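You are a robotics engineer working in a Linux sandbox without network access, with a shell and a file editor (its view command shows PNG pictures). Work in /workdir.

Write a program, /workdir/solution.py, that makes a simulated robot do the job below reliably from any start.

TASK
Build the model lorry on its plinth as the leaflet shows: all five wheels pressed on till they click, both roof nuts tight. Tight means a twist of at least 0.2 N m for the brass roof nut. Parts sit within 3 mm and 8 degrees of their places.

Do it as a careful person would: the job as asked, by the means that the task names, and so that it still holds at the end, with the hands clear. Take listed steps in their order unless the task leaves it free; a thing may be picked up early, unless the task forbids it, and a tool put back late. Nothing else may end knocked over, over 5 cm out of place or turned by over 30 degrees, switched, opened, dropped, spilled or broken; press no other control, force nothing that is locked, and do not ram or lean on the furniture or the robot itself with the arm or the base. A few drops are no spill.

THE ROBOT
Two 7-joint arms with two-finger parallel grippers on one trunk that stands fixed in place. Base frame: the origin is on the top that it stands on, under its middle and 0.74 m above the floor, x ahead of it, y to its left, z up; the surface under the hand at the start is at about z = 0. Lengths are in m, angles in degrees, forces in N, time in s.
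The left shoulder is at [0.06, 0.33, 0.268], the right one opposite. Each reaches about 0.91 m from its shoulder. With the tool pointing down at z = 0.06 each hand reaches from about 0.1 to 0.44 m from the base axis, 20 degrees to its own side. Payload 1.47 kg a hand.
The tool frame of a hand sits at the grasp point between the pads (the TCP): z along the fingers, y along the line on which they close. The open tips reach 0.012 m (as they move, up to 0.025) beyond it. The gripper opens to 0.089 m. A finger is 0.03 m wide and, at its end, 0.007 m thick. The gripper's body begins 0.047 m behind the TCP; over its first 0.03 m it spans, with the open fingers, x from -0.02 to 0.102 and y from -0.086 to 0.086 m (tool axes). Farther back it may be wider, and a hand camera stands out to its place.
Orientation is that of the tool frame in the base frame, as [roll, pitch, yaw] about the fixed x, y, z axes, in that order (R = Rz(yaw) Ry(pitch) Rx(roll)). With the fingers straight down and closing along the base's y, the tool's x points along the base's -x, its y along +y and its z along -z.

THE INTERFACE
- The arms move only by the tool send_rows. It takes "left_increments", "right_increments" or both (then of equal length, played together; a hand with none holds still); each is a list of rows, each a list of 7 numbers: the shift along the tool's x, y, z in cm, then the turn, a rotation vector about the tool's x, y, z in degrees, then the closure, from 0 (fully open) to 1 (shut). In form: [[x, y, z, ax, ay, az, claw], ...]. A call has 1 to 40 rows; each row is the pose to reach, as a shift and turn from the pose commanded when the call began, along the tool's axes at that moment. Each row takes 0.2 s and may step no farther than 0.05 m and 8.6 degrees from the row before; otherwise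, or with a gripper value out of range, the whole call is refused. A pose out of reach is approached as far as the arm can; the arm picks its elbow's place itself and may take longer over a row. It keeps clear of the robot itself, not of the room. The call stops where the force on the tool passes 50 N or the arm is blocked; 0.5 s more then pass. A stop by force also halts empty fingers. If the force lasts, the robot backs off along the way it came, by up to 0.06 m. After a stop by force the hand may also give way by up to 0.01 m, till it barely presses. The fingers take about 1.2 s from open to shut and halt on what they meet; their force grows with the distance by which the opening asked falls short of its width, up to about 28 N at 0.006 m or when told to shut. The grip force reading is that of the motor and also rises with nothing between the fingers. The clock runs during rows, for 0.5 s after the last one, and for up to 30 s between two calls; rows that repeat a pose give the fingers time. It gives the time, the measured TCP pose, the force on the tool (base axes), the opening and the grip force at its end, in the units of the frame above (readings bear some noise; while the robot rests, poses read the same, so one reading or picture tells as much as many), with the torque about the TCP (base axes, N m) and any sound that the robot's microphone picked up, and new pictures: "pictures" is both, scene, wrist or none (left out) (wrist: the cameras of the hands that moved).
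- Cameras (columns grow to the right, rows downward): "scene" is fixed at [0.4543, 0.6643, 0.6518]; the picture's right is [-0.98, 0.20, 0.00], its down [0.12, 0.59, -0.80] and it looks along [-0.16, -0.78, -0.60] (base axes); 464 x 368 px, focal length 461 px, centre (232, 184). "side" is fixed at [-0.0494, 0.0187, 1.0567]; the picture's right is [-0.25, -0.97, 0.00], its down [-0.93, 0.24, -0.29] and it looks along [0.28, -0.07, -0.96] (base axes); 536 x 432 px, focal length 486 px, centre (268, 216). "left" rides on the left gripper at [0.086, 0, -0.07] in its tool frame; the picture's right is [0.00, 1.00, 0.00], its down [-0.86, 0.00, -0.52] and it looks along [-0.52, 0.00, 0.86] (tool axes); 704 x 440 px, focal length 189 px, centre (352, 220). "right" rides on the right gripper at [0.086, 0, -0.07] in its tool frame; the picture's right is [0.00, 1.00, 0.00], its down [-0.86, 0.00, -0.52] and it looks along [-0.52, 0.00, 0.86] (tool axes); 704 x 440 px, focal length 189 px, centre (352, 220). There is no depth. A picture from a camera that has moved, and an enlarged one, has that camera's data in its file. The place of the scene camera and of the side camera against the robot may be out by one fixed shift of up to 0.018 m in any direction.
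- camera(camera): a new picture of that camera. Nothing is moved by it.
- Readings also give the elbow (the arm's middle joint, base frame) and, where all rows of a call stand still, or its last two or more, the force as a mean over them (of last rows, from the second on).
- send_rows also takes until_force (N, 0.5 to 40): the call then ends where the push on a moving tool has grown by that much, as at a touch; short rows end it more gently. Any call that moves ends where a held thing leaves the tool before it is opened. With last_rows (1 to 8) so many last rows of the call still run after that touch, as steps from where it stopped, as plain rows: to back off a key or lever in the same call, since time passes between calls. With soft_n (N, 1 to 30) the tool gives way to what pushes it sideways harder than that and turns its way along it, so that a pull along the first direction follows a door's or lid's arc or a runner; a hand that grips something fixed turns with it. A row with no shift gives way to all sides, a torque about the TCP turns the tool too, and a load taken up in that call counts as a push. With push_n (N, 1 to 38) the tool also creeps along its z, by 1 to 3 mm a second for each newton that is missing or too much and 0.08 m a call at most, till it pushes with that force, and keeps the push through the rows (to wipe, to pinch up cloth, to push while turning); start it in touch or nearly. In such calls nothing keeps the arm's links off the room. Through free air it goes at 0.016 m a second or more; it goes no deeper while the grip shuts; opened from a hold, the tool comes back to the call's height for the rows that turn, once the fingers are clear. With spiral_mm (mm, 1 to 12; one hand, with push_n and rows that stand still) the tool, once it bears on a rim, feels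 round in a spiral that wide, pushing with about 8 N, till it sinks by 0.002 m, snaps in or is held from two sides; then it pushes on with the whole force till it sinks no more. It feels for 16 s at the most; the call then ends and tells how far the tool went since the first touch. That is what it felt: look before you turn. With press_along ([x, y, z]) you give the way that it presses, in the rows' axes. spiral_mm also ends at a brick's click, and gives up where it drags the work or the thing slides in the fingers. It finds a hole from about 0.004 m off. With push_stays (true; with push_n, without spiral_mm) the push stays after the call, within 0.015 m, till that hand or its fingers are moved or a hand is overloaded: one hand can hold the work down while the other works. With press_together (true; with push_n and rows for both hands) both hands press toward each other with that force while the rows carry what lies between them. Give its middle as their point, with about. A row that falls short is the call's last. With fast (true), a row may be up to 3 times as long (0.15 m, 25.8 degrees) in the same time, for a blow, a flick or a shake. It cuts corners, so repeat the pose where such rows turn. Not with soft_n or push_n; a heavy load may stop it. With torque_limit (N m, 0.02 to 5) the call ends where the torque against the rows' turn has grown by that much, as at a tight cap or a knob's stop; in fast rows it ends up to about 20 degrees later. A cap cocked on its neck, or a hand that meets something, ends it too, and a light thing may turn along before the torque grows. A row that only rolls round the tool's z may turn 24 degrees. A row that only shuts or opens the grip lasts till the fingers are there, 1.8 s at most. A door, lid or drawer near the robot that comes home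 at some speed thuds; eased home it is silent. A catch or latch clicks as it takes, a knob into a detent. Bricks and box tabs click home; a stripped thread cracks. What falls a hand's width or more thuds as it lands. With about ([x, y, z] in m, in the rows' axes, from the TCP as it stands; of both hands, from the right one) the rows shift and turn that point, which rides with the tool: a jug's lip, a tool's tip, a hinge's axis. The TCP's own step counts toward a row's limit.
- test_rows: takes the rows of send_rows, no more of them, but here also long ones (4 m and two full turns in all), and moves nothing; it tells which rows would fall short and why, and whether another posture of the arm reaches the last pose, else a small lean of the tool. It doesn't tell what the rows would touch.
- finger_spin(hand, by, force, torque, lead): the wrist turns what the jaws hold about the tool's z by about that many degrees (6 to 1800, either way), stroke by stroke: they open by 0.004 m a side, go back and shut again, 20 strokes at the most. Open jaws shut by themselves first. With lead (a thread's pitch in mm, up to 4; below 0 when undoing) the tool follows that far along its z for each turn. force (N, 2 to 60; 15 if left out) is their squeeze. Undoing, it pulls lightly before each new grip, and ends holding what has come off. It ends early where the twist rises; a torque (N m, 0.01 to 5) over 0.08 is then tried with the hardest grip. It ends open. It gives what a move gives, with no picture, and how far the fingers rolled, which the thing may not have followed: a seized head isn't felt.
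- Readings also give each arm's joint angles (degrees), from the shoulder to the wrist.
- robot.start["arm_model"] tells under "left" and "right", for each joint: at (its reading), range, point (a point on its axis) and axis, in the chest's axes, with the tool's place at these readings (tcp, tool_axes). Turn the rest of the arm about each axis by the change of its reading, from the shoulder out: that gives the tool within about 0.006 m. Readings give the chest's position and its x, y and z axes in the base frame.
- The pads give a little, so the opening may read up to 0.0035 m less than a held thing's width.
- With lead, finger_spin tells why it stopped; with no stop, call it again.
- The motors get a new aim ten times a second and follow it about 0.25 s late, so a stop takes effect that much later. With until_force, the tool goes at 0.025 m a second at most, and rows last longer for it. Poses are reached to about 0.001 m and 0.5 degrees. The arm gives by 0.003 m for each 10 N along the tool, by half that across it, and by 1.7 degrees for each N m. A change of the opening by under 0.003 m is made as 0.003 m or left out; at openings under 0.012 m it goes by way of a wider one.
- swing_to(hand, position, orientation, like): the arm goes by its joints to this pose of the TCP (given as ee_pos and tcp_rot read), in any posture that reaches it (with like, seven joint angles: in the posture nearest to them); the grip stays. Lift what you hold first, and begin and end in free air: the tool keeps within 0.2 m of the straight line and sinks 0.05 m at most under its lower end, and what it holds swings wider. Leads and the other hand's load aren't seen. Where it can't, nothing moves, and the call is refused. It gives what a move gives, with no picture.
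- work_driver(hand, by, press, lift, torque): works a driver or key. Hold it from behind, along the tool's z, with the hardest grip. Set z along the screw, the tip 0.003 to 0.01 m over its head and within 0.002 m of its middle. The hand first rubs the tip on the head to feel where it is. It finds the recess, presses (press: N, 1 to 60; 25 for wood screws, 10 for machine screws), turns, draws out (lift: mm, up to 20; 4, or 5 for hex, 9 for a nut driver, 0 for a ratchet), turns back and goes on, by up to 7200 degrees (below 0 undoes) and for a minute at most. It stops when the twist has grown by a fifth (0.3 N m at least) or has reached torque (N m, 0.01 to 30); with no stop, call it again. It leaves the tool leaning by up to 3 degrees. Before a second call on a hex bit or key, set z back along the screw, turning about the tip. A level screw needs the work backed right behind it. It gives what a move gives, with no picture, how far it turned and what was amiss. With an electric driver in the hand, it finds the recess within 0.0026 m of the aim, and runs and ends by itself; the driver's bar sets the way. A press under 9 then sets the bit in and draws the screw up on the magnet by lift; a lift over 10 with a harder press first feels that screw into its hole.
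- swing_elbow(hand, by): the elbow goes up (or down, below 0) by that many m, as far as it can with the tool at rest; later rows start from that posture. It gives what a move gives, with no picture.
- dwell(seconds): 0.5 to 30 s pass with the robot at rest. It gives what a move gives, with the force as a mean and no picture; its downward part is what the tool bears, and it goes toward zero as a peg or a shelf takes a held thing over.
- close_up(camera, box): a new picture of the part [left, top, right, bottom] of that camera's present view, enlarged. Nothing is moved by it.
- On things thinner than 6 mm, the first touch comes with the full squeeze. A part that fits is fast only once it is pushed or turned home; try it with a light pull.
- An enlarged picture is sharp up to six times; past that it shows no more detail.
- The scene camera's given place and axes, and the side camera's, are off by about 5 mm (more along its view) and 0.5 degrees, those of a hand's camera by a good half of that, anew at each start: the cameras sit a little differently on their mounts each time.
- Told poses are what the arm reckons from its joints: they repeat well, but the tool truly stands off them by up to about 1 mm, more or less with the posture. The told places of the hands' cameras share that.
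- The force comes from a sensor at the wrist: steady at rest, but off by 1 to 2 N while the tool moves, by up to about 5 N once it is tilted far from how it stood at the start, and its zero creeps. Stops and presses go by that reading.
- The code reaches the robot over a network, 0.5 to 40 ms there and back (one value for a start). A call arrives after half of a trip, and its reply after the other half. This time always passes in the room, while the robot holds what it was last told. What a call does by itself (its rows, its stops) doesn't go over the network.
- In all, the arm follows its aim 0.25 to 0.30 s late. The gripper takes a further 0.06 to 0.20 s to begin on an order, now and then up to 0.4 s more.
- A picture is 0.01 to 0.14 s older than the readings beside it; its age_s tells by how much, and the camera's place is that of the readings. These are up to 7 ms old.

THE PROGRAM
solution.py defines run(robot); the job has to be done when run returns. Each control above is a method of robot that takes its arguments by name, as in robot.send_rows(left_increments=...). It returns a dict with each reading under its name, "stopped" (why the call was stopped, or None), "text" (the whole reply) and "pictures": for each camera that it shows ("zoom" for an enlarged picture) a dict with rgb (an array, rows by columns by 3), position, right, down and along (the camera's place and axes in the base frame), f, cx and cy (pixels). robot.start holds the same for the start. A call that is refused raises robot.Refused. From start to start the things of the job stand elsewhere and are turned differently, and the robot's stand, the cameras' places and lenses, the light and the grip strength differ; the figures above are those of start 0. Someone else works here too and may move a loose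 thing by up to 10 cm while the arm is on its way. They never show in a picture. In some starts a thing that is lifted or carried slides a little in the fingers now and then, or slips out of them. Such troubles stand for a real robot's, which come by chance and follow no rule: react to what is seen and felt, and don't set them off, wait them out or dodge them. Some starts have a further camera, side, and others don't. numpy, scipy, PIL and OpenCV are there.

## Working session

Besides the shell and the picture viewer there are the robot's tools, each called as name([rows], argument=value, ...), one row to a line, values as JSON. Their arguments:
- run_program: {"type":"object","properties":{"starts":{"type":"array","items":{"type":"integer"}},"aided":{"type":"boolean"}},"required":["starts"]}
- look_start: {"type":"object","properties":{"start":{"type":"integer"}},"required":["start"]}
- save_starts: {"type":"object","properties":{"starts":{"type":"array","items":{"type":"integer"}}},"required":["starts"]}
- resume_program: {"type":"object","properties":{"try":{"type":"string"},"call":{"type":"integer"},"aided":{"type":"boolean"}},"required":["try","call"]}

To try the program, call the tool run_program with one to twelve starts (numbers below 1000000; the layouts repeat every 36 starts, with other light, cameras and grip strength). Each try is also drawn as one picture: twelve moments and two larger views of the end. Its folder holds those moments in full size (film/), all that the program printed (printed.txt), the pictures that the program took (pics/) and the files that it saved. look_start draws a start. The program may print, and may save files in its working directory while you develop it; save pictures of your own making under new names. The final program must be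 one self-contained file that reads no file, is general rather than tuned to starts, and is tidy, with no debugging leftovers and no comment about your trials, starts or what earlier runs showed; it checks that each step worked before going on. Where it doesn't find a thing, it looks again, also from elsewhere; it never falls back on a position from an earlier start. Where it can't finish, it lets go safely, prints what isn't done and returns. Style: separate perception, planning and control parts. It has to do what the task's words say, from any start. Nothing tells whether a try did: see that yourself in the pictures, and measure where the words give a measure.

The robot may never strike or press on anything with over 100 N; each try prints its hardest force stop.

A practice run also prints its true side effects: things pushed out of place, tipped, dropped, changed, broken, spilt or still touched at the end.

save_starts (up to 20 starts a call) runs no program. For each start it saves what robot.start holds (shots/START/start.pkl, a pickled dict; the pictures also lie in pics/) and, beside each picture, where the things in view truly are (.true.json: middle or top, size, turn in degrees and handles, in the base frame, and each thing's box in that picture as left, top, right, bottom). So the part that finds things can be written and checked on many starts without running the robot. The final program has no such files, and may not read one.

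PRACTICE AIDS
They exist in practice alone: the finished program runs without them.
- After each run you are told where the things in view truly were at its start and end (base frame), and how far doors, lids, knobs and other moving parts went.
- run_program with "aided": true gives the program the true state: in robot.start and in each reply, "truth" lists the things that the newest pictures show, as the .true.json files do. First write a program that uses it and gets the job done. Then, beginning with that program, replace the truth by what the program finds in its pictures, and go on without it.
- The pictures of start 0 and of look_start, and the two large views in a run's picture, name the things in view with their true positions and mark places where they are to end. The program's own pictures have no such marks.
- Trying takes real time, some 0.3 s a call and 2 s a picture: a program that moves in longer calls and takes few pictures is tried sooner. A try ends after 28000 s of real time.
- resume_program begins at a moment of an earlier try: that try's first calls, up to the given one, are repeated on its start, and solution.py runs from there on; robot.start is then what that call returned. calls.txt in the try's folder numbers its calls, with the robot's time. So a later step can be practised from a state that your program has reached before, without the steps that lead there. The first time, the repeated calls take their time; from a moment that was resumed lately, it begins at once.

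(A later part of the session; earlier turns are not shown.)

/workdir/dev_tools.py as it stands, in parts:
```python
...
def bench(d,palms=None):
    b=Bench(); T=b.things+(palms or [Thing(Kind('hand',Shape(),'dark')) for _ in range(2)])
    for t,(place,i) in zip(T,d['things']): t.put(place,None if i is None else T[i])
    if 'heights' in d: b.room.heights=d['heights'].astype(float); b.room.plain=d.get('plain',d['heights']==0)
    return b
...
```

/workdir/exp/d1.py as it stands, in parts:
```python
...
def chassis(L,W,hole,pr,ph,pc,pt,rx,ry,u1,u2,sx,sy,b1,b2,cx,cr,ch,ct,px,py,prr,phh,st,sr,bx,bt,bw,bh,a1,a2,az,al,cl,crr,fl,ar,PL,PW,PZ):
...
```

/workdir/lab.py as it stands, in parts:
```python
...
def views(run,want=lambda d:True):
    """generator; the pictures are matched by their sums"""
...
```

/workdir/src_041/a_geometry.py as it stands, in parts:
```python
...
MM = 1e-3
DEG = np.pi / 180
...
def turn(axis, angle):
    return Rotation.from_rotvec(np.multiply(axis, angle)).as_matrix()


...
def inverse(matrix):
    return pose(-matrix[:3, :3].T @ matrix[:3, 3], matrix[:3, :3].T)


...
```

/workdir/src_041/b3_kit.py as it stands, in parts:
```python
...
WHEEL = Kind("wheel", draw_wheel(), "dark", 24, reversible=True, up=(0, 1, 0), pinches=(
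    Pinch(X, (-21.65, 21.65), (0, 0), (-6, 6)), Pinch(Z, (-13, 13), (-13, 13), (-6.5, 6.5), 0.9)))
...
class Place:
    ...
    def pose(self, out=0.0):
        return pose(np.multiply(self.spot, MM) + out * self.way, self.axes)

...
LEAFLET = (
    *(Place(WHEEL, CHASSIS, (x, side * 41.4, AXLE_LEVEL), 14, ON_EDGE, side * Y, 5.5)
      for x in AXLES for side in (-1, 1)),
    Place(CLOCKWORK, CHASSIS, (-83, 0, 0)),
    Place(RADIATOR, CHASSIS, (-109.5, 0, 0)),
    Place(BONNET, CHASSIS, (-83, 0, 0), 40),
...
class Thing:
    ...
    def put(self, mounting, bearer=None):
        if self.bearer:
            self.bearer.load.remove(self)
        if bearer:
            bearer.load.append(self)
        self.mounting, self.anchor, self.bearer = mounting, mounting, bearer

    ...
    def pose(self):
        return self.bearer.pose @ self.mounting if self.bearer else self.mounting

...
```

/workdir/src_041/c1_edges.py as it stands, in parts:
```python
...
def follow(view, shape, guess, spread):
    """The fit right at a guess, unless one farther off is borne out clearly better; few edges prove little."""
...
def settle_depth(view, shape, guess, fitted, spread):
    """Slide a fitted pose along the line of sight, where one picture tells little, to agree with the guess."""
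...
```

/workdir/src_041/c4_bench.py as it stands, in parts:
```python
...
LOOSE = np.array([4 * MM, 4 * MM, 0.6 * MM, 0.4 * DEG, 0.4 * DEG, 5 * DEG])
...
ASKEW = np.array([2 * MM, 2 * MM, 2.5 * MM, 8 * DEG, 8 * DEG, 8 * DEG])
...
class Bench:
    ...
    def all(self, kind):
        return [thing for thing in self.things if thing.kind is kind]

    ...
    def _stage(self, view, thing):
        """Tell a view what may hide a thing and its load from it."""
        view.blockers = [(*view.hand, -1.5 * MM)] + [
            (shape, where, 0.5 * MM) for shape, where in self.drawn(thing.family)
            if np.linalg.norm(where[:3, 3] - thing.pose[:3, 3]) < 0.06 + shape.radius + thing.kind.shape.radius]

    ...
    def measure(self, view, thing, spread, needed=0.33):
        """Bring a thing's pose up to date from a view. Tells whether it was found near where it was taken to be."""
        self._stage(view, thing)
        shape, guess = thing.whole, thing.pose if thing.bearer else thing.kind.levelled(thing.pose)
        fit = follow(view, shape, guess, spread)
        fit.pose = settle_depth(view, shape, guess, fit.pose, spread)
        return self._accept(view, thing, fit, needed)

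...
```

```bash
cd /workdir; export OMP_NUM_THREADS=1; sed -n 1,200p src/b3_kit.py; cat > exp/x1.py <<'E'
from lab import *
import dev_tools as D
run='041_start332'
ims=[]
for v in views(run,lambda d:d['call'] in (171,214,221,235,240,246)):
    b=D.bench(v.d['state']); c=v.d['call']
    step=LEAFLET[2 if c==171 else 3]
    b.measure(v,b.chassis,LOOSE)
    w=[t for t in b.all(WHEEL) if t not in [b.things[i] for i in v.d['state']['fitted'].values()]][0]
    for out,droop in ((0,0),(0,12),(0,-12),(7.5,12),(7.5,-12)):
        w.put(step.pose(out*MM)@pose(rotation=turn(X,droop*DEG)),b.chassis)
        b._stage(v,w); f=follow(v,WHEEL.shape,w.pose,ASKEW); f.pose=settle_depth(v,WHEEL.shape,w.pose,f.pose,ASKEW)
        rel=inverse(b.chassis.pose)@f.pose
        print(c,out,droop,'s %.2f'%f.support,((rel[:3,3]-step.pose()[:3,3])/MM).round(1),(rel[:3,2]/DEG).round(1))
E
timeout 300 python -m exp.x1
```

```text
# ======================================================================================
# The parts and the leaflet's steps
# ======================================================================================

@dataclass(eq=False)
class Grasp:
    """The tool's pose in a part's frame, the width that the fingers close on, and how poor a hold that gives.

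    Grasps of one family come from the same direction.
    """
    tool: np.ndarray
    width: float
    flaw: float = 0.0
    family: tuple = ()


@dataclass(eq=False)
class Pinch:
    """A box in a part (mm) on whose faces the fingers can close along an axis, and what speaks against doing so.

    Round a round feature, the box may be turned about the part's z.
    """
    closing: np.ndarray
    xs: tuple
    ys: tuple
    zs: tuple
    flaw: float = 0.0
    yaw: float = 0.0

    LEANS = np.arange(-60, 61, 15) * DEG
    RISES = np.array([-11, -8, -5, 1.6, 2.6, 4.5, 7.5, 11, 15, 20, 26]) * MM

    def bearings(self):
        """Each way of coming at the box: the side that is taken for its bottom, and the tool's axes."""
        across = np.roll(self.closing, 1), np.roll(self.closing, 2)
        for side, sign, lean, flip in itertools.product(across, (-1, 1), self.LEANS, (-1, 1)):
            fingers = turn(self.closing, lean) @ (sign * side)
            yield sign * side, np.transpose([np.cross(flip * self.closing, fingers), flip * self.closing, fingers])

    def grasps(self, down, axes, shape):
        """The grasps of one bearing, with the pads' leading corners at several heights and places along the box."""
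        low, high = np.transpose([self.xs, self.ys, self.zs]) * MM
        width, middle, along = (high - low) @ self.closing, (low + high) / 2, np.cross(self.closing, down)
        half = (high - low) / 2 * (1 - self.closing)
        face = middle + list(itertools.product(*(np.linspace(-size, size, round(size / MM) + 1) for size in half)))
        corner = axes @ [PAD * np.sign(np.round(axes[:, 0] @ down, 6)), 0, tip_reach(width)]
        slides = np.arange(-26, 27) * 2.5 * MM
        underneath = (shape.corners @ down).max() - middle @ down - half @ np.abs(down)
        for rise in np.unique(np.maximum(self.RISES, 1.6 * MM - underneath)):
            places = middle + (half @ np.abs(down) - rise) * down - corner + slides[:, None] * along
            x, _, z = np.moveaxis((face - places[:, None]) @ axes - tip_reach(width) * Z, -1, 0)
            inset = np.minimum(PAD - np.abs(x), np.minimum(-z, PAD_LENGTH + z))
            shares = (inset > 0) / np.maximum((inset > 0).sum(1, keepdims=True), 1)
            patch = shares @ face
            size = np.sqrt(np.abs(shares @ (face**2).sum(1) - (patch**2).sum(1)))
            lever = np.linalg.norm((patch - shape.balance) * (1 - self.closing), axis=1)
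            flaws = (0.6 * np.exp(-np.maximum(inset.max(1), 0) / (4 * MM)) + 0.5 * np.exp(-size / (3 * MM))
                     + 8 * lever + 0.5 * np.abs(slides) + self.flaw)
            for index in range(flaws.argmin() % 3, len(slides), 3):
                if inset[index].max() > 0.8 * MM:
                    tool = pose(rotation=turn(Z, self.yaw)) @ pose(places[index], axes)
                    yield Grasp(tool, width, flaws[index], (self, *axes.round(3).ravel()))


@dataclass(eq=False)
class Kind:
    """A sort of thing.

    turns counts the turns about its z that leave it as it was, and a reversible one may be turned over as well.
    up is the direction in it that points up on the lorry, and from its plain side a camera sees too few edges.
    """
    name: str
    shape: Shape
    colours: str
    turns: int = 1
    pinches: tuple = ()
    reversible: bool = False
    up: tuple = (0, 0, 1)
    plain_side: tuple = (0, 0, 0)

    @property
    def hues(self):
        return self.colours.split()

    @cached_property
    def twins(self):
        return np.array([pose(rotation=turn(Z, 2 * np.pi * index / self.turns) @ turn(X, over * np.pi))
                         for over in range(1 + self.reversible) for index in range(self.turns)])

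    def nearest(self, where, other):
        """Of a pose's twins, the one that is turned least from another pose."""
        twins = where @ self.twins
        return twins[np.einsum("nij,ij->n", twins[:, :3, :3], other[:3, :3]).argmax()]

    def unlike(self, directions, others, angle):
        """Whether no twin turns some directions into any of the others."""
        turned = self.twins[:, :3, :3] @ directions
        return all(np.abs(turned - other).max((1, 2)).min() > angle for other in others)

    @cached_property
    def rests(self):
        """The ways in which it can lie on the table, the right way up first."""
        downs = []
        for down in self.shape.footings:
            if self.unlike(down[:, None], downs, 12 * DEG):
                downs.append(down[:, None])
        return sorted((self.resting(upending(down.ravel())) for down in downs), key=self.uprightness, reverse=True)

    @cached_property
    def attitudes(self):
        """Its rests, and ways of being tilted that are spread evenly between them."""
        downs = [-rest[2, :3, None] for rest in self.rests]
        for down in unit(np.array([each for each in itertools.product(range(-4, 5), repeat=3) if any(each)])):
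            if self.unlike(down[:, None], downs, 17 * DEG):
                downs.append(down[:, None])
        return [self.resting(upending(down.ravel())) for down in downs]

    @cached_property
    def tips(self):
        """Ways of standing it on an edge from which it falls the right way up."""
        def tilted(axis, tilt):
            return self.resting(turn(axis, tilt * DEG) @ self.rests[0][:3, :3])

        def height(axis, tilt):
            return carry(tilted(axis, tilt), self.shape.balance)[2]

        return [tilted(axis, tilt) for tilt in (30, 60) for axis in (X, Y, -X, -Y)
                if np.diff([height(axis, angle) for angle in range(0, tilt + 11, 10)]).min() > 0]

    @cached_property
    def doubles(self):
        """The turns about its bulk, other than its twins, that leave it looking much the same."""
        bulk = max(self.shape.hulls, key=lambda hull: ConvexHull(hull).volume)
        middle, size = (bulk.min(0) + bulk.max(0)) / 2, np.ptp(self.shape.corners, axis=0)
        found = [np.eye(3)]
        for over, quarter in itertools.product((0, 1), range(2 if abs(size[0] - size[1]) < 2 * MM else 1)):
            axes = turn(Z, quarter * np.pi / 2) @ turn(X, over * np.pi)
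            if self.unlike(axes, found, DEG):
                found.append(axes)
        return [pose(middle, axes) @ pose(-middle) for axes in found[1:]]

    def uprightness(self, where):
        return ((where @ self.twins)[:, 2, :3] @ self.up).max()

    def resting(self, axes):
        return pose(-(self.shape.corners @ axes[2]).min() * Z, axes)

    def levelled(self, where):
        """A pose put flat on the table, if it is all but that."""
        for rest, twin in itertools.product(self.rests, self.twins):
            off = (rest @ twin)[2] - where[2]
            if np.linalg.norm(off[:3]) < 3 * DEG and abs(off[3]) < 5 * MM:
                return slid(rest @ twin, where)
        return where

    @cached_property
    def grasps(self):
        found = []
        for pinch in self.pinches:
            bearings = []
            for down, axes in pinch.bearings():
                if self.unlike(np.c_[down, axes], bearings, DEG):
                    bearings.append(np.c_[down, axes])
                    found += pinch.grasps(down, axes, self.shape)
        return [replace(grasp, flaw=grasp.flaw + 0.4 * max(grasp.tool[:3, 0] @ self.plain_side, 0)) for grasp in found]


CHASSIS = Kind("chassis", draw_chassis(), "purple yellow", 1, (Pinch(Y, (-60, 60), (-31.75, 31.75), (-17, 0)),))
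WHEEL_RACK = Kind("wheel rack", draw_rack(66, 40, 12), "yellow", 2, (Pinch(Y, (-60, 60), (-40, 40), (0, 12)),))
BOARD_RACK = Kind("board rack", draw_rack(46, 49.7, 16), "yellow")
WHEEL = Kind("wheel", draw_wheel(), "dark", 24, reversible=True, up=(0, 1, 0), pinches=(
    Pinch(X, (-21.65, 21.65), (0, 0), (-6, 6)), Pinch(Z, (-13, 13), (-13, 13), (-6.5, 6.5), 0.9)))
CLOCKWORK = Kind("clockwork unit", draw_clockwork(), "dark", 2, (
    Pinch(Y, (-16, 16), (-16.9, 16.9), (0, 24)), Pinch(X, (-16.9, 16.9), (-16, 16), (0, 24), 0.2),
    *(Pinch(X, (-2.5, 2.5), (0, 0), (24, 35), 0.8, yaw * DEG) for yaw in (-45, 45))))
RADIATOR = Kind("radiator", draw_radiator(), "yellow pale", 2, (
    Pinch(Y, (-4.6, 4.6), (-22, 22), (0, 37)), Pinch(X, (-5.45, 5.45), (-21, 21), (0, 37), 0.2)))
BONNET = Kind("bonnet", draw_bonnet(), "teal", 2, (
    Pinch(Y, (-19.5, 19.5), (-20, 20), (0, 31)), Pinch(X, (-19.5, 19.5), (-20, 20), (29.5, 31), 0.3)))
STEERING_WHEEL = Kind("steering wheel", draw_steering_wheel(), "dark", 24, reversible=True, pinches=(
    Pinch(X, (-13, 13), (0, 0), (-4.5, 4.5)), Pinch(Z, (-8, 8), (-8, 8), (-4.5, 4.5), 0.3)))
SEAT = Kind("seat", draw_seat(), "red", 1, plain_side=(1, 0, 0), pinches=(
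    Pinch(Y, (-11, 11), (-19, 19), (0, 15)), Pinch(Y, (6, 11), (-19, 19), (0, 39)),
    Pinch(X, (5.1, 12), (-18, 18), (17, 39), 0.3), Pinch(X, (-12, 12), (-18, 18), (0, 15), 0.3),
    Pinch(Z, (-11, 3), (-18, 18), (0, 16), 0.3)))
BED = Kind("load bed", draw_bed(), "yellow teal", 1, (
    Pinch(Y, (-50, 50), (-28.45, 28.45), (0, 11.9)), Pinch(X, (-50.1, -48.5), (-25, 25), (13, 50), 0.5),
    Pinch(Z, (-44, 50), (-28, 28), (0, 11.9), 0.3)))
TAILBOARD = Kind("tailboard", draw_board(4), "pale yellow", 2, (
    Pinch(Y, (-12.7, 12.7), (-3.3, 3.3), (0, 23.6)), Pinch(X, (-25.4, 25.4), (-0.75, 0.75), (0, 25), 0.5)))
SIDEBOARD = Kind("sideboard", draw_board(6), "teal yellow", 2, (
    Pinch(Y, (-21, 21), (-0.75, 0.75), (0, 25)), Pinch(X, (-38.1, 38.1), (-0.75, 0.75), (0, 25), 0.5)))
ROOF = Kind("roof", draw_roof(), "pale yellow", 2, (
    Pinch(Y, (-38, 38), (-28, 28), (0, 10)), Pinch(X, (-38.1, 38.1), (-28, 28), (8.5, 10), 0.3)))
NUT = Kind("nut", draw_nut(), "yellow pale", 24, (
    Pinch(X, (-12.1, 12.1), (0, 0), (3, 13)), Pinch(Z, (-4, 4), (-4, 4), (0, 13), 0.3)))
BASES = (CHASSIS, WHEEL_RACK, BOARD_RACK)
KIT = (*BASES, CLOCKWORK, RADIATOR, BONNET, STEERING_WHEEL, SEAT, BED, ROOF, NUT, NUT)
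171 0 0 s 0.72 [ 0.2 -0.1  0.7] [ -0.  -57.3  -0. ]
171 0 12 s 0.72 [ 0.2 -0.1  0.7] [ -0.  -57.3  -0. ]
171 0 -12 s 0.72 [ 0.2 -0.1  0.7] [ -0.  -57.3  -0. ]
171 7.5 12 s 0.67 [-0.7 -7.1 -0.5] [  0.3 -57.3  -0.3]
171 7.5 -12 s 0.67 [ 0.6 -7.   1. ] [  0.2 -57.3  -0.3]
214 0 0 s 0.24 [-0.3  0.3 -0.1] [ -0.7 -57.3   2. ]
214 0 12 s 0.23 [0.1 0.6 0.4] [ -1.7 -56.  -11.8]
214 0 -12 s 0.28 [-0.1  2.6  0.7] [ -1.7 -52.9  21.9]
214 7.5 12 s 0.23 [ 0.   7.8 -0.3] [  0.1 -56.2 -11.3]
214 7.5 -12 s 0.52 [ 0.1  7.6 -0.7] [ -0.2 -55.6  13.7]
221 0 0 s 0.34 [-0.7 -2.  -0.1] [ -6.4 -56.9   3. ]
221 0 12 s 0.29 [ 0.6  0.2 -0.5] [ -0.1 -56.5  -9.6]
221 0 -12 s 0.37 [-0.1  1.4 -0.8] [ -0.  -56.4  10. ]
221 7.5 12 s 0.43 [1.  9.3 0.4] [ -3.  -57.1   2.9]
221 7.5 -12 s 0.56 [ 0.4  7.6 -0.4] [ -0.5 -55.7  13.3]
235 0 0 s 0.66 [0.4 1.3 0.1] [  0.3 -57.3   0.3]
235 0 12 s 0.41 [1.1 0.9 1.3] [ -0.7 -57.3  -1.4]
235 0 -12 s 0.50 [-0.1  0.6 -0.4] [  1.3 -57.2   2.2]
235 7.5 12 s 0.49 [ 0.6  8.1 -0. ] [ -0.8 -57.3  -0.9]
235 7.5 -12 s 0.64 [ 0.5  7.5 -0. ] [ -0.2 -57.3   0.7]
240 0 0 s 0.54 [ 0.   1.2 -0.4] [  0.2 -57.3   0.5]
240 0 12 s 0.30 [0.2 0.2 0.7] [ -2.2 -56.7  -7.6]
240 0 -12 s 0.40 [ 0.1 -0.7  0.9] [ -0.2 -56.1  11.7]
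240 7.5 12 s 0.27 [0.3 8.  0.4] [ -1.5 -56.4 -10. ]
240 7.5 -12 s 0.55 [0.2 8.6 0.1] [ -0.4 -56.7   8.2]
246 0 0 s 0.51 [-0.1  0.4  0.3] [  0.2 -57.3   1.2]
246 0 12 s 0.51 [-0.1  0.5  0.2] [  0.2 -57.3   1.1]
246 0 -12 s 0.51 [-0.1  0.3  0.2] [  0.5 -57.3   1.9]
246 7.5 12 s 0.56 [ 0.   3.5 -3.1] [  0.1 -57.3  -1.2]
246 7.5 -12 s 0.25 [-0.   6.8  0.9] [ -0.1 -56.9   6.9]
```

```bash
cd /workdir; export OMP_NUM_THREADS=1; sed -n 1,153p src/b1_shapes.py; grep -h "squeezed" runs/04[01]_start*/log.txt runs/039_start*/log.txt | awk '{print $3,$4,$5,$6,$7,$8}' | tr -d '[]' | awk '{printf "%s/%s ", $1, $NF}'; grep -h -A4 "squeezed .* 1 " runs/04[01]_start*/log.txt | grep released | awk '{printf "%s ", $4}'
```

```text
# ======================================================================================
# The kit
# ======================================================================================
# The chassis frame lies in the middle of the deck's top, x toward the tail.

PITCH = 12.7
AXLES = (-82.9, 70.1)
AXLE_LEVEL = -11
DECK_PINS = ((-109.5, -12.7), (-109.5, 12.7), (-94, 0), (-72, 0), (-11, -11), (-11, 11), (45.5, 0), (81.5, 0))
PILLARS = ((-27, -26), (-27, 26))


def grid(count):
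    return (np.arange(count) - (count - 1) / 2) * PITCH


def draw_deck():
    shape = Shape(2.0)
    shape.box((-116, 116), (-31.75, 31.75), (-17, 0))
    return shape


def draw_chassis():
    shape = draw_deck()
    shape.box((-128, 128), (-55, 55), (-56, -42.6), trim=4)
    for x, y in itertools.product(grid(18), grid(5)):
        shape.ring((x, y, 0), 2.03)
    for x, y in DECK_PINS:
        shape.rod((x, y, 0), 2, (0, 10), rims=(False, False))
    shape.box((-61.35, -59.85), (-25.4, 25.4), (0, 27.7), trim=2)
    shape.rod((-44, 0, 0), 3.25, (0, 32))
    shape.rod((-44, 0, 0), 2, (32, 40), rims=(False, False))
    for x, y in PILLARS:
        shape.rod((x, y, 0), 4.45, (0, 66.3))
        shape.rod((x, y, 0), 2.9, (66.3, 76.5), rims=(False, False))
    for x, side in itertools.product(AXLES, (-1, 1)):
        shape.rod((x, 0, AXLE_LEVEL), 4.85, (side * 31.75, side * 34.7), axis=1)
        shape.rod((x, 0, AXLE_LEVEL), 2, (side * 34.7, side * 48.5), axis=1, rims=(False, False))
    return shape


def draw_wheel():
    shape = Shape(1.0)
    shape.rod((0, 0, 0), 21.6, (-4.7, 4.7))
    shape.rod((0, 0, 0), 19.6, (-6.5, 6.5))
    for side, radius in itertools.product((-1, 1), (15.55, 4.45, 2.75)):
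        shape.ring((0, 0, side * 6.5), radius)
    return shape


def draw_clockwork():
    """Its shaft and its holes are all that tells its ways of lying apart, so they are drawn twice over."""
    shape = Shape(1.0)
    shape.box((-16.9, 16.9), (-16.9, 16.9), (22.4, 24), trim=3)
    shape.box((-16.9, 16.9), (-16.9, 16.9), (0, 1.6), trim=3)
    shape.rod((0, 0, 0), 13, (3, 20), rims=(False, False))
    for x, y in itertools.product((-13.3, 13.3), repeat=2):
        shape.rod((x, y, 0), 2, (1.6, 22.4), rims=(False, False))
    for _ in range(2):
        shape.rod((0, 0, 0), 2.5, (24, 35.3))
        shape.ring((0, 0, 37), 1.2)
        for x, z in itertools.product((-11, 11), (0, 24)):
            shape.ring((x, 0, z), 2.5)
    return shape


def draw_radiator():
    shape = Shape(1.0)
    shape.box((-5.45, 5.45), (-22, 22), (0, 38), bevel=0.83, trim=1.5)
    shape.rod((0, 0, 0), 3.15, (38, 41.8))
    return shape


def draw_bonnet():
    shape = Shape(1.0)
    shape.box((-19.5, 19.5), (-20, 20), (29.5, 31))
    for side in (-1, 1):
        shape.box((-19.5, 19.5), (side * 18.5, side * 20), (0, 29.5))
    for x, y, z in itertools.product(grid(3), grid(3), (29.5, 31)):
        shape.ring((x, y, z), 2.1 if x or y else 3.2)
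    return shape


def draw_steering_wheel():
    shape = Shape(1.0)
    shape.rod((0, 0, 0), 13, (-4.5, 4.5))
    for side, radius in itertools.product((-1, 1), (10.2, 6.45, 2.75)):
        shape.ring((0, 0, side * 4.5), radius)
    return shape


def draw_seat():
    shape = Shape(1.0)
    shape.box((-12, 12), (-19, 19), (0, 16), bevel=1.28, trim=2)
    shape.box((5.1, 12), (-19, 19), (16, 40.3), bevel=1.28, trim=2)
    for side in (-1, 1):
        shape.ring((-2.9, side * 11, 16), 2.95)
    return shape


def draw_bed():
    shape = Shape(1.2)
    shape.box((-50.9, 50.9), (-28.45, 28.45), (0, 11.9))
    shape.box((-50.1, -48.5), (-25.3, 25.3), (11.9, 50), trim=2)
    for side in (-1, 1):
        for x, y in ((side * 18, 0), (-31.4, side * 23), (19.4, side * 23), (44, side * 12.7)):
            shape.ring((x, y, 11.9), 2.6)
        for y, z in itertools.product(grid(4), 31 + grid(3)):
            shape.ring((-49.3 + side * 0.8, y, z), 2.1, axis=0)
    return shape


def draw_board(columns):
    half = columns * PITCH / 2
    shape = Shape(1.0)
    shape.box((-half, half), (-0.75, 0.75), (0, 25.3), trim=2.5)
    for side in (-1, 1):
        shape.rod((side * (half - PITCH), 0, 0), 3.3, (0, 23.6))
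        shape.rod((side * (half - PITCH), 0, 0), 2, (-10, 0), rims=(False, False))
        for x, z in itertools.product(grid(columns), 12.7 + grid(2)):
            shape.ring((x, side * 0.75, z), 2.1, axis=1)
    return shape


def draw_roof():
    shape = Shape(1.2)
    shape.box((-38.1, 38.1), (-28, 28), (8.5, 10))
    for side in (-1, 1):
        shape.box((-38.1, 38.1), (side * 26.5, side * 28), (0, 8.5))
        shape.ring((side * 26, 0, 10), 3.4)
        for x in grid(6):
            shape.ring((x, side * 28, 5), 2.05, axis=1)
    for x, y, z in itertools.product(grid(6), grid(4), (8.5, 10)):
        shape.ring((x, y, z), 2.05)
    return shape


def draw_nut():
    """A knurled disc on a collar. The knurl makes a poor edge, so the smooth circles count for more."""
    shape = Shape(0.8)
    shape.rod((0, 0, 0), 12, (4, 13))
    shape.rod((0, 0, 0), 6.4, (0, 4), rims=(False, False))
    for z, radius, weight in ((0, 6.4, 2), (0, 3.45, 2), (13, 3.2, 3)):
        shape.ring((0, 0, z), radius, weight=weight)
    return shape


def draw_rack(half_x, half_y, height):
    shape = Shape(1.5)
    shape.box((-half_x, half_x), (-half_y, half_y), (0, height), trim=3)
    return shape
54.8/0.1 54.8/2.6 54.3/2.5 54.3/0.3 54.3/3.5 54.9/1.3 54.3/3.3 54.3/1.3 54.5/4. 54.5/3. 54.5/4.8 54.8/1.7 54.4/3.1 54.4/3.7 54.8/1. 54.4/4.9 54.4/2.8 54.7/1.3 54.7/4.9 54.7/0.8 54.8/2.6 54.4/0.9 54.4/1.4 54.8/1. 54.8/3.8 54.5/2.7 54.5/4.7 54.5/3.2 54.7/0.9 54.7/1.6 54.5/0.4 54.7/0.8 54.7/2.2 54.5/4.6 54.5/0.1 54.7/1.2 54.8/1.1 54.8/1. 54.4/3. 54.4/2.8 54.7/3.1 54.7/1.7 54.3/0.5 54.7/0.9 54.5/3.7 54.8/1.5 54.5/2.3 54.5/3.8 54.8/1.7 54.8/1.8 54.4/2.6 54.4/3.1 54.4/3. 54.8/5.5 54.8/1.1 54.8/3.2 54.8/1.7 54.8/4.2 54.8/0.3 54.3/2. 54.3/3.6 54.9/0.9 54.3/0.6 54.9/1.1 54.9/0.6 54.9/2.4 54.3/3.2 54.9/3.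 54.7/0.7 54.7/3. 54.4/1.3 54.7/3.6 54.7/2.7 54.3/4.1 54.3/1.7 54.0/5.3 54.2/0.6 55.0/1.5 54.2/2. 54.2/4.9 54.8/0.8 54.8/2.6 54.4/3.8 54.8/2.5 54.9/3. 54.9/1.4 54.2/3.9 54.9/1.3 54.4/3. 54.4/2.5 54.4/3.1 54.7/6.3 54.4/1. 54.4/0.6 54.7/1.5 54.7/0.1 54.4/3.3 54.4/3.9 54.7/1.8 54.7/-0.6 54.3/5.6 54.3/2.6 54.7/2.4 54.7/3.1 54.4/2.9 54.4/1.2 54.8/1.5 54.8/1.3 54.8/0.8 54.8/2.1 54.9/3.7 54.9/0.9 54.9/1.1 54.3/1. 54.5/3. 54.5/3.1 54.7/1.6 54.7/3.4 54.3/0.7 54.3/1.4 54.9/1.5 54.3/4.6 0.1 0.1 0.1 0.0 0.1 0.1 0.1 0.1 0.0 0.1 0.1 0.1 0.0 0.1 0.1 0.0 0.1 0.1 0.1 0.1 0.1 0.1 0.1 0.1 0.1 0.1 0.1 0.1 0.1 0.1 0.1 0.1 0.1 0.1 0.0 -0.1 0.1 0.0 0.1 0.0 0.1 0.1 0.1 0.1 0.1 0.1 0.1 0.0 0.1 0.0 0.1 0.1 0.1 0.1 0.1 0.1 0.0 0.0 0.1 -0.0 0.0 0.1 0.0 0.1 0.1 0.1 0.1 0.1 0.1 0.1 0.1 0.1 0.1 0.1 0.1 0.2 -0.0 0.1 0.1 0.1 0.1 0.1 0.1 0.1 0.1 0.1 0.0 0.1 0.0 0.0 0.1 0.1 0.1 0.1 0.0 
```

```bash
cd /workdir; grep -n "STEP\|SETBACK" runs/041_start325/log.txt | cut -c1-140 | head -50
```

```text
15:31 STEP 0 wheel clock 31.0 real 91
46:95 STEP 1 wheel clock 140.9 real 328
72:140 STEP 2 wheel clock 192.8 real 425
97:185 SETBACK the chassis has been moved
169:300 SETBACK the wheel does not go in
172:305 SETBACK the wheel rack has been moved
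181:345 SETBACK the seat has been moved
216:405 SETBACK the steering wheel has been moved
237:463 SETBACK the steering wheel has been moved
270:538 STEP 3 wheel clock 674.5 real 1601
273:544 SETBACK the steering wheel has been moved
297:584 SETBACK the chassis is not where it was
311:607 SETBACK the chassis is not where it was
318:632 SETBACK the chassis is not where it was
369:726 STEP 4 clockwork unit clock 924.4 real 2181
376:732 SETBACK no way for the right arm
383:755 SETBACK the clockwork unit is not where it was
397:818 SETBACK the right hand did not arrive: stopped in row 2 (right hand): the force on the tool changed by as much as was asked; the com
401:828 SETBACK the left hand did not arrive: stopped in row 2 (left hand): the force on the tool changed by as much as was asked; the comma
405:837 SETBACK the left hand did not arrive: stopped in row 2 (left hand): the force on the tool changed by as much as was asked; the comma
409:846 SETBACK the left hand did not arrive: stopped in row 2 (left hand): the force on the tool changed by as much as was asked; the comma
445:902 SETBACK the chassis is not where it was
452:921 SETBACK the chassis is not where it was
459:938 SETBACK the chassis is not where it was
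465:960 SETBACK the clockwork unit is not where it was
479:1007 SETBACK the clockwork unit is not where it was
494:1053 SETBACK the clockwork unit lies another way than it seemed
498:1063 SETBACK the right hand did not arrive: stopped in row 1 (right hand): the force on the tool changed by as much as was asked; the co
501:1072 SETBACK the clockwork unit lies another way than it seemed
516:1097 STEP 5 radiator clock 1477.6 real 3330
525:1119 SETBACK the bonnet is not where it was
531:1135 SETBACK the right hand did not arrive: stopped in row 2 (right hand): the force on the tool changed by as much as was asked; the co
534:1142 SETBACK the radiator lies another way than it seemed
546:1176 SETBACK the radiator lies another way than it seemed
559:1210 SETBACK the right hand did not arrive: stopped in row 2 (right hand): the force on the tool changed by as much as was asked; the co
562:1216 SETBACK the right hand did not arrive: stopped in row 5 (right hand): the force on the tool passed its limit at 50 N (the readings 
566:1225 SETBACK the right hand did not arrive: stopped in row 2 (right hand): the force on the tool changed by as much as was asked; the co
569:1231 SETBACK the right hand did not arrive: stopped in row 5 (right hand): the force on the tool passed its limit at 50 N (the readings 
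573:1240 SETBACK the right hand did not arrive: stopped in row 2 (right hand): the force on the tool changed by as much as was asked; the co
575:1246 SETBACK the right hand did not arrive: None
579:1255 SETBACK the right hand did not arrive: stopped in row 2 (right hand): the force on the tool changed by as much as was asked; the co
582:1261 SETBACK the right hand did not arrive: stopped in row 5 (right hand): the force on the tool passed its limit at 50 N (the readings 
586:1270 SETBACK the right hand did not arrive: stopped in row 2 (right hand): the force on the tool changed by as much as was asked; the co
589:1276 SETBACK the right hand did not arrive: stopped in row 5 (right hand): the force on the tool passed its limit at 50 N (the readings 
593:1285 SETBACK the right hand did not arrive: stopped in row 2 (right hand): the force on the tool changed by as much as was asked; the co
596:1291 SETBACK the right hand did not arrive: stopped in row 5 (right hand): the force on the tool passed its limit at 50 N (the readings 
600:1300 SETBACK the right hand did not arrive: stopped in row 2 (right hand): the force on the tool changed by as much as was asked; the co
603:1306 SETBACK the right hand did not arrive: stopped in row 5 (right hand): the force on the tool passed its limit at 50 N (the readings 
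607:1315 SETBACK the right hand did not arrive: stopped in row 2 (right hand): the force on the tool changed by as much as was asked; the co
610:1321 SETBACK the right hand did not arrive: stopped in row 5 (right hand): the force on the tool passed its limit at 50 N (the readings 
```

```bash
cd /workdir; sed -n 72,182p runs/041_start325/log.txt | cut -c1-150
```

```text
140 STEP 2 wheel clock 192.8 real 425
140   plan wheel [255. 140.  26.] to chassis w 43.3 tip [ 0. -8. -8.] total 0.87 left lean 0 [-43 -39   0 153   0  65 137] cost 0.47 ret 0.00 sweep 0
148     measure wheel rack s 0.52 m 0.000 c 0.89 [ 0.4  0.1 -0.2 -0.3 -0.5  0.1] 
148     measure wheel s 0.52 m 0.000 c 0.35 [ 0.1 -0.  -0.4 -0.   0.6 -0. ] 
151     grip 43.7 (43.3) 27.1
152   put left lean 0 [-81  -6   0 127   0  59 -18] cost 0.05 ret 0.00 sweep 0
159     measure wheel s 0.67 m 0.000 c 0.35 [ 0.2 -0.3 -0.9  0.2  0.1  0.1] 
159     measure chassis s 0.68 m 0.000 c 0.74 [-0.8  0.5  0.1  0.1  0.2  0.3] 
162     measure wheel s 0.52 m 0.000 c 0.41 [-0.   0.2 -0.2 -0.1 -0.   0. ] 
162     measure chassis s 0.79 m 0.000 c 0.87 [ 0.4 -0.6 -0.6  0.1  0.  -0.1] 
165     measure wheel s 0.44 m 0.000 c 0.42 [ 0.1 -0.3  0.2 -0.2 -0.1 -0.2] 
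165     measure chassis s 0.75 m 0.000 c 0.84 [ 0.2 -0.1  0.1  0.  -0.   0.1] 
165     out 9.1 aside 0.3 turn 0.3 F [-1.3  0.6 -1.8] 
167     measure wheel s 0.44 m 0.000 c 0.50 [-0.1  0.3 -0.2  0.1  0.   0.2] 
167     measure chassis s 0.76 m 0.000 c 0.85 [ 0.2 -1.1  0.1 -0.1  0.   0.5] 
167     out 7.5 aside 0.7 turn 0.5 F [-2.6  0.1 -2.1] 
170     measure chassis s 0.55 m 0.000 c 0.82 [-0.2  0.3  0.2  0.2 -0.1  0. ] 
170     measure wheel s 0.53 m 0.000 c 0.43 [ 0.   0.7 -2.5 -4.4 -2.3  1.4] 
170   released out 8.1 aside 3.2 turn 5.2
170   plan wheel [ 133. -102.   42.] to chassis w 43.3 tip [  0. -11.  -8.] total 0.21 left lean 5 [-82 -10   0 132   2  53 -22] cost 0.04 ret 0.00 sw
177     measure chassis s 0.58 m 0.000 c 0.76 [-0.2 -0.4 -0.2  0.3  0.1 -0. ] 
177     measure wheel s 0.51 m 0.000 c 0.46 [-0.1  0.2 -0.9 -0.6 -0.4 -0.3] 
180     grip 43.3 (43.3) 27.1
181   put left lean 0 [-81  -5   0 126   0  60 -19] cost 0.00 ret 0.00 sweep 0
185   forgot chassis
185 SETBACK the chassis has been moved
189     measure chassis s 0.05 m 0.049 c 0.92 [-0.5 -0.2  0.1 -0.4 -0.1 -0. ] 
192     measure chassis s 0.04 m 0.000 c 0.95 [-0.2 -0.3  0.2 -0.1 -0.2 -0. ] 
195     measure chassis s 0.05 m 0.016 c 0.96 [-0.4  0.5  0.3 -0.2 -0.1  0.2] 
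204     measure chassis s 0.08 m 1.000 c 0.01 [ 0.2  0.1  0.3 -0.4 -0.2  0. ] 
210     measure chassis s 0.07 m 0.691 c 0.02 [-0.4  0.3  0.2 -0.2 -0.2 -0.3] 
214     measure chassis s 0.07 m 0.983 c 0.01 [-0.1 -0.   0.3 -0.3 -0.  -0.1] 
219    ! swing_to None thud
223   forgot load bed
225   identify 0.54 load bed [ 398. -338.    0.] [0. 0. 1.] | 0.0 chassis
226     measure chassis s 0.08 m 0.885 c 0.17 [ 0.1 -0.2  0.2 -0.4  0.1 -0.3] 
227     measure load bed s 0.69 m 0.043 c 0.88 [ 2.2  3.6 -0.   0.  -0.4 -0. ] 
231     measure chassis s 0.08 m 0.837 c 0.19 [ 0.   0.7  0.3 -0.1 -0.5 -0. ] 
233   forgot radiator
234   identify 0.45 radiator [185. 201.   5.] [1. 0. 0.] | 0.0 chassis
235     measure chassis s 0.07 m 0.785 c 0.12 [-0.6  0.7  0.2 -0.4  0.2 -0.3] 
236     measure radiator s 0.14 m 0.350 c 0.54 [-1.  -0.2  0.  -0.   0.1  2.1] 
237   identify 0.64 radiator [185. 199.   7.] [ 1.  -0.1  0.1] |
241   identify 0.3 chassis [248.  16.  56.] [0. 0. 1.] |
241   put left lean 0 [-58 -39   0 153   0  65  58] cost 0.46 ret 0.00 sweep 0
247     measure wheel s 0.42 m 0.000 c 0.36 [-0.  -0.1 -3.2  1.3 -0.6 -0. ] 
247     measure chassis s 0.43 m 0.016 c 0.70 [ 2.6  0.6  2.2  0.7 -0.3 -0.3] 
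250     measure wheel s 0.51 m 0.000 c 0.42 [-0.1 -0.3  0.4  0.8 -0.4 -0. ] 
250     measure chassis s 0.61 m 0.000 c 0.80 [-0.4 -0.5  0.8  2.9 -1.1  0.2] 
253     measure wheel s 0.46 m 0.000 c 0.43 [ 1.   2.1 -0.2  4.9 -2.4 -0. ] 
253     measure chassis s 0.76 m 0.000 c 0.85 [-1.9 -3.3  0.4  0.9 -0.6  1.6] 
253     out 16.8 aside 2.9 turn 5.0 F [-1.   1.9 -1.9] 
255     measure wheel s 0.54 m 0.000 c 0.35 [-0.2 -0.4  0.3 -0.8  0.4  0.1] 
255     measure chassis s 0.74 m 0.002 c 0.85 [-0.5 -1.   0.2 -0.1 -0.   0.3] 
258     measure wheel s 0.55 m 0.000 c 0.42 [ 0.1  0.1 -0.1  0.1 -0.   0. ] 
258     measure chassis s 0.74 m 0.001 c 0.86 [-1.6 -3.8 -0.1 -0.1 -0.   1.4] 
258     out 19.4 aside 1.2 turn 1.5 F [-0.2 -0.1  0. ] touch
260     measure wheel s 0.51 m 0.000 c 0.36 [ 0.   0.  -0.1 -0.1  0.  -0. ] 
260     measure chassis s 0.74 m 0.001 c 0.85 [ 0.1 -0.  -0.1  0.1 -0.   0.1] 
263     measure wheel s 0.56 m 0.000 c 0.37 [ 0.  0.  0.  0. -0.  0.] 
263     measure chassis s 0.74 m 0.001 c 0.85 [-1.  -3.   0.1 -0.1  0.   1.1] 
263     out 19.5 aside 1.7 turn 1.0 F [ 0.2 -0.1  0.1] touch
265     measure wheel s 0.51 m 0.000 c 0.38 [-0.  -0.1  0.1  0.  -0.  -0. ] 
265     measure chassis s 0.73 m 0.001 c 0.86 [-0.   0.  -0.2  0.  -0.  -0.1] 
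268     measure wheel s 0.53 m 0.000 c 0.38 [-0.   0.  -0.1  0.  -0.   0.1] 
268     measure chassis s 0.74 m 0.001 c 0.85 [-1.1 -3.4  0.1  0.  -0.   1.5] 
268     out 18.5 aside 2.3 turn 1.4 F [ 0.3 -0.3  0. ] touch
270     measure wheel s 0.54 m 0.000 c 0.35 [ 0.1  0.  -0.   0.  -0.  -0. ] 
270     measure chassis s 0.74 m 0.001 c 0.85 [-0.1  0.   0.   0.   0.  -0.1] 
273     measure wheel s 0.51 m 0.000 c 0.36 [-0.  -0.1  0.  -0.1  0.  -0. ] 
273     measure chassis s 0.74 m 0.001 c 0.84 [-0.7 -1.3 -0.  -0.1 -0.   0.6] 
273     out 19.9 aside 0.8 turn 0.5 F [0.  0.1 0.4] touch
275     measure wheel s 0.52 m 0.000 c 0.35 [-0.  0.  0. -0.  0.  0.] 
275     measure chassis s 0.74 m 0.001 c 0.84 [-0.   0.  -0.1  0.   0.1  0. ] 
278     measure wheel s 0.54 m 0.000 c 0.34 [-0.   0.  -0.  -0.1  0.  -0. ] 
278     measure chassis s 0.74 m 0.001 c 0.85 [-0.8 -2.8 -0.1 -0.1  0.   0.9] 
278     out 21.2 aside 1.7 turn 1.0 F [ 0.2 -0.6  0.4] touch
280     measure wheel s 0.54 m 0.000 c 0.34 [ 0.  -0.1  0.   0.2 -0.1  0. ] 
280     measure chassis s 0.74 m 0.001 c 0.84 [ 0.2 -0.3  0.3  0.1 -0.1 -0. ] 
283     measure wheel s 0.53 m 0.000 c 0.36 [ 0.  -0.1  0.  -0.1  0.  -0. ] 
283     measure chassis s 0.75 m 0.000 c 0.84 [-1.2 -2.5 -0.1  0.   0.   1.2] 
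283     out 19.3 aside 1.7 turn 1.6 F [ 0.2 -0.6  0.3] touch
285     measure wheel s 0.52 m 0.000 c 0.35 [-0.   0.1 -0.1 -0.1  0.  -0. ] 
285     measure chassis s 0.73 m 0.000 c 0.85 [ 0.4  0.4 -0.3  0.   0.   0.2] 
288     measure wheel s 0.50 m 0.000 c 0.37 [ 0.   0.1  0.   0.2 -0.1  0. ] 
288     measure chassis s 0.76 m 0.000 c 0.86 [-0.6 -4.1  0.1  0.  -0.   1.1] 
288     out 18.6 aside 2.5 turn 0.9 F [ 0.2 -0.3  0.3] touch
290     measure wheel s 0.51 m 0.000 c 0.34 [-0.1 -0.  -0.1 -0.1  0.  -0. ] 
290     measure chassis s 0.75 m 0.000 c 0.87 [ 0.2  0.1  0.1 -0.1 -0.1  0. ] 
293     measure wheel s 0.52 m 0.000 c 0.36 [ 0.1  0.2 -0.1  0.3 -0.1 -0. ] 
293     measure chassis s 0.74 m 0.000 c 0.85 [-0.3 -2.3 -0.3 -0.   0.   0.6] 
293     out 19.8 aside 2.4 turn 1.0 F [ 0.3 -0.6  0. ] touch
295     measure wheel s 0.52 m 0.000 c 0.33 [ 0.1 -0.  -0.   0.  -0.   0.1] 
295     measure chassis s 0.76 m 0.000 c 0.86 [0.  0.3 0.4 0.  0.  0. ] 
298     measure wheel s 0.51 m 0.000 c 0.35 [-0.1  0.  -0.  -0.2  0.1 -0.1] 
298     measure chassis s 0.75 m 0.000 c 0.85 [-0.9 -1.9 -0.3 -0.   0.   0.9] 
298     out 19.9 aside 1.3 turn 0.7 F [0.1 0.  0. ] touch
300 SETBACK the wheel does not go in
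300   put left lean 0 [-25 -40   0 154   0  66 155] cost 0.81 ret 0.00 sweep 0
305   forgot wheel rack
305 SETBACK the wheel rack has been moved
312   identify 0.23 wheel rack [274. 182.   0.] [0. 0. 1.] |
316     measure wheel rack s 0.35 m 0.084 c 0.78 [-3.5  0.6  0.   0.1  0.   1. ] 
320   identify 0.21 wheel rack [280. 184.   0.] [0. 0. 1.] |
322     measure wheel rack s 0.29 m 0.043 c 0.83 [ 0.3  4.7 -0.1  0.1 -0.2  1.7] 
330     measure wheel rack s 0.32 m 0.083 c 0.82 [-2.2  4.6 -0.2  0.1  0.1  1.9] 
336   identify 0.51 wheel rack [286. 184.   0.] [0. 0. 1.] |
336   put left lean 0 [-68  12   0 105   0  63 112] cost 0.01 ret 0.00 sweep 0
345   forgot seat
345 SETBACK the seat has been moved
354   forgot steering wheel
```

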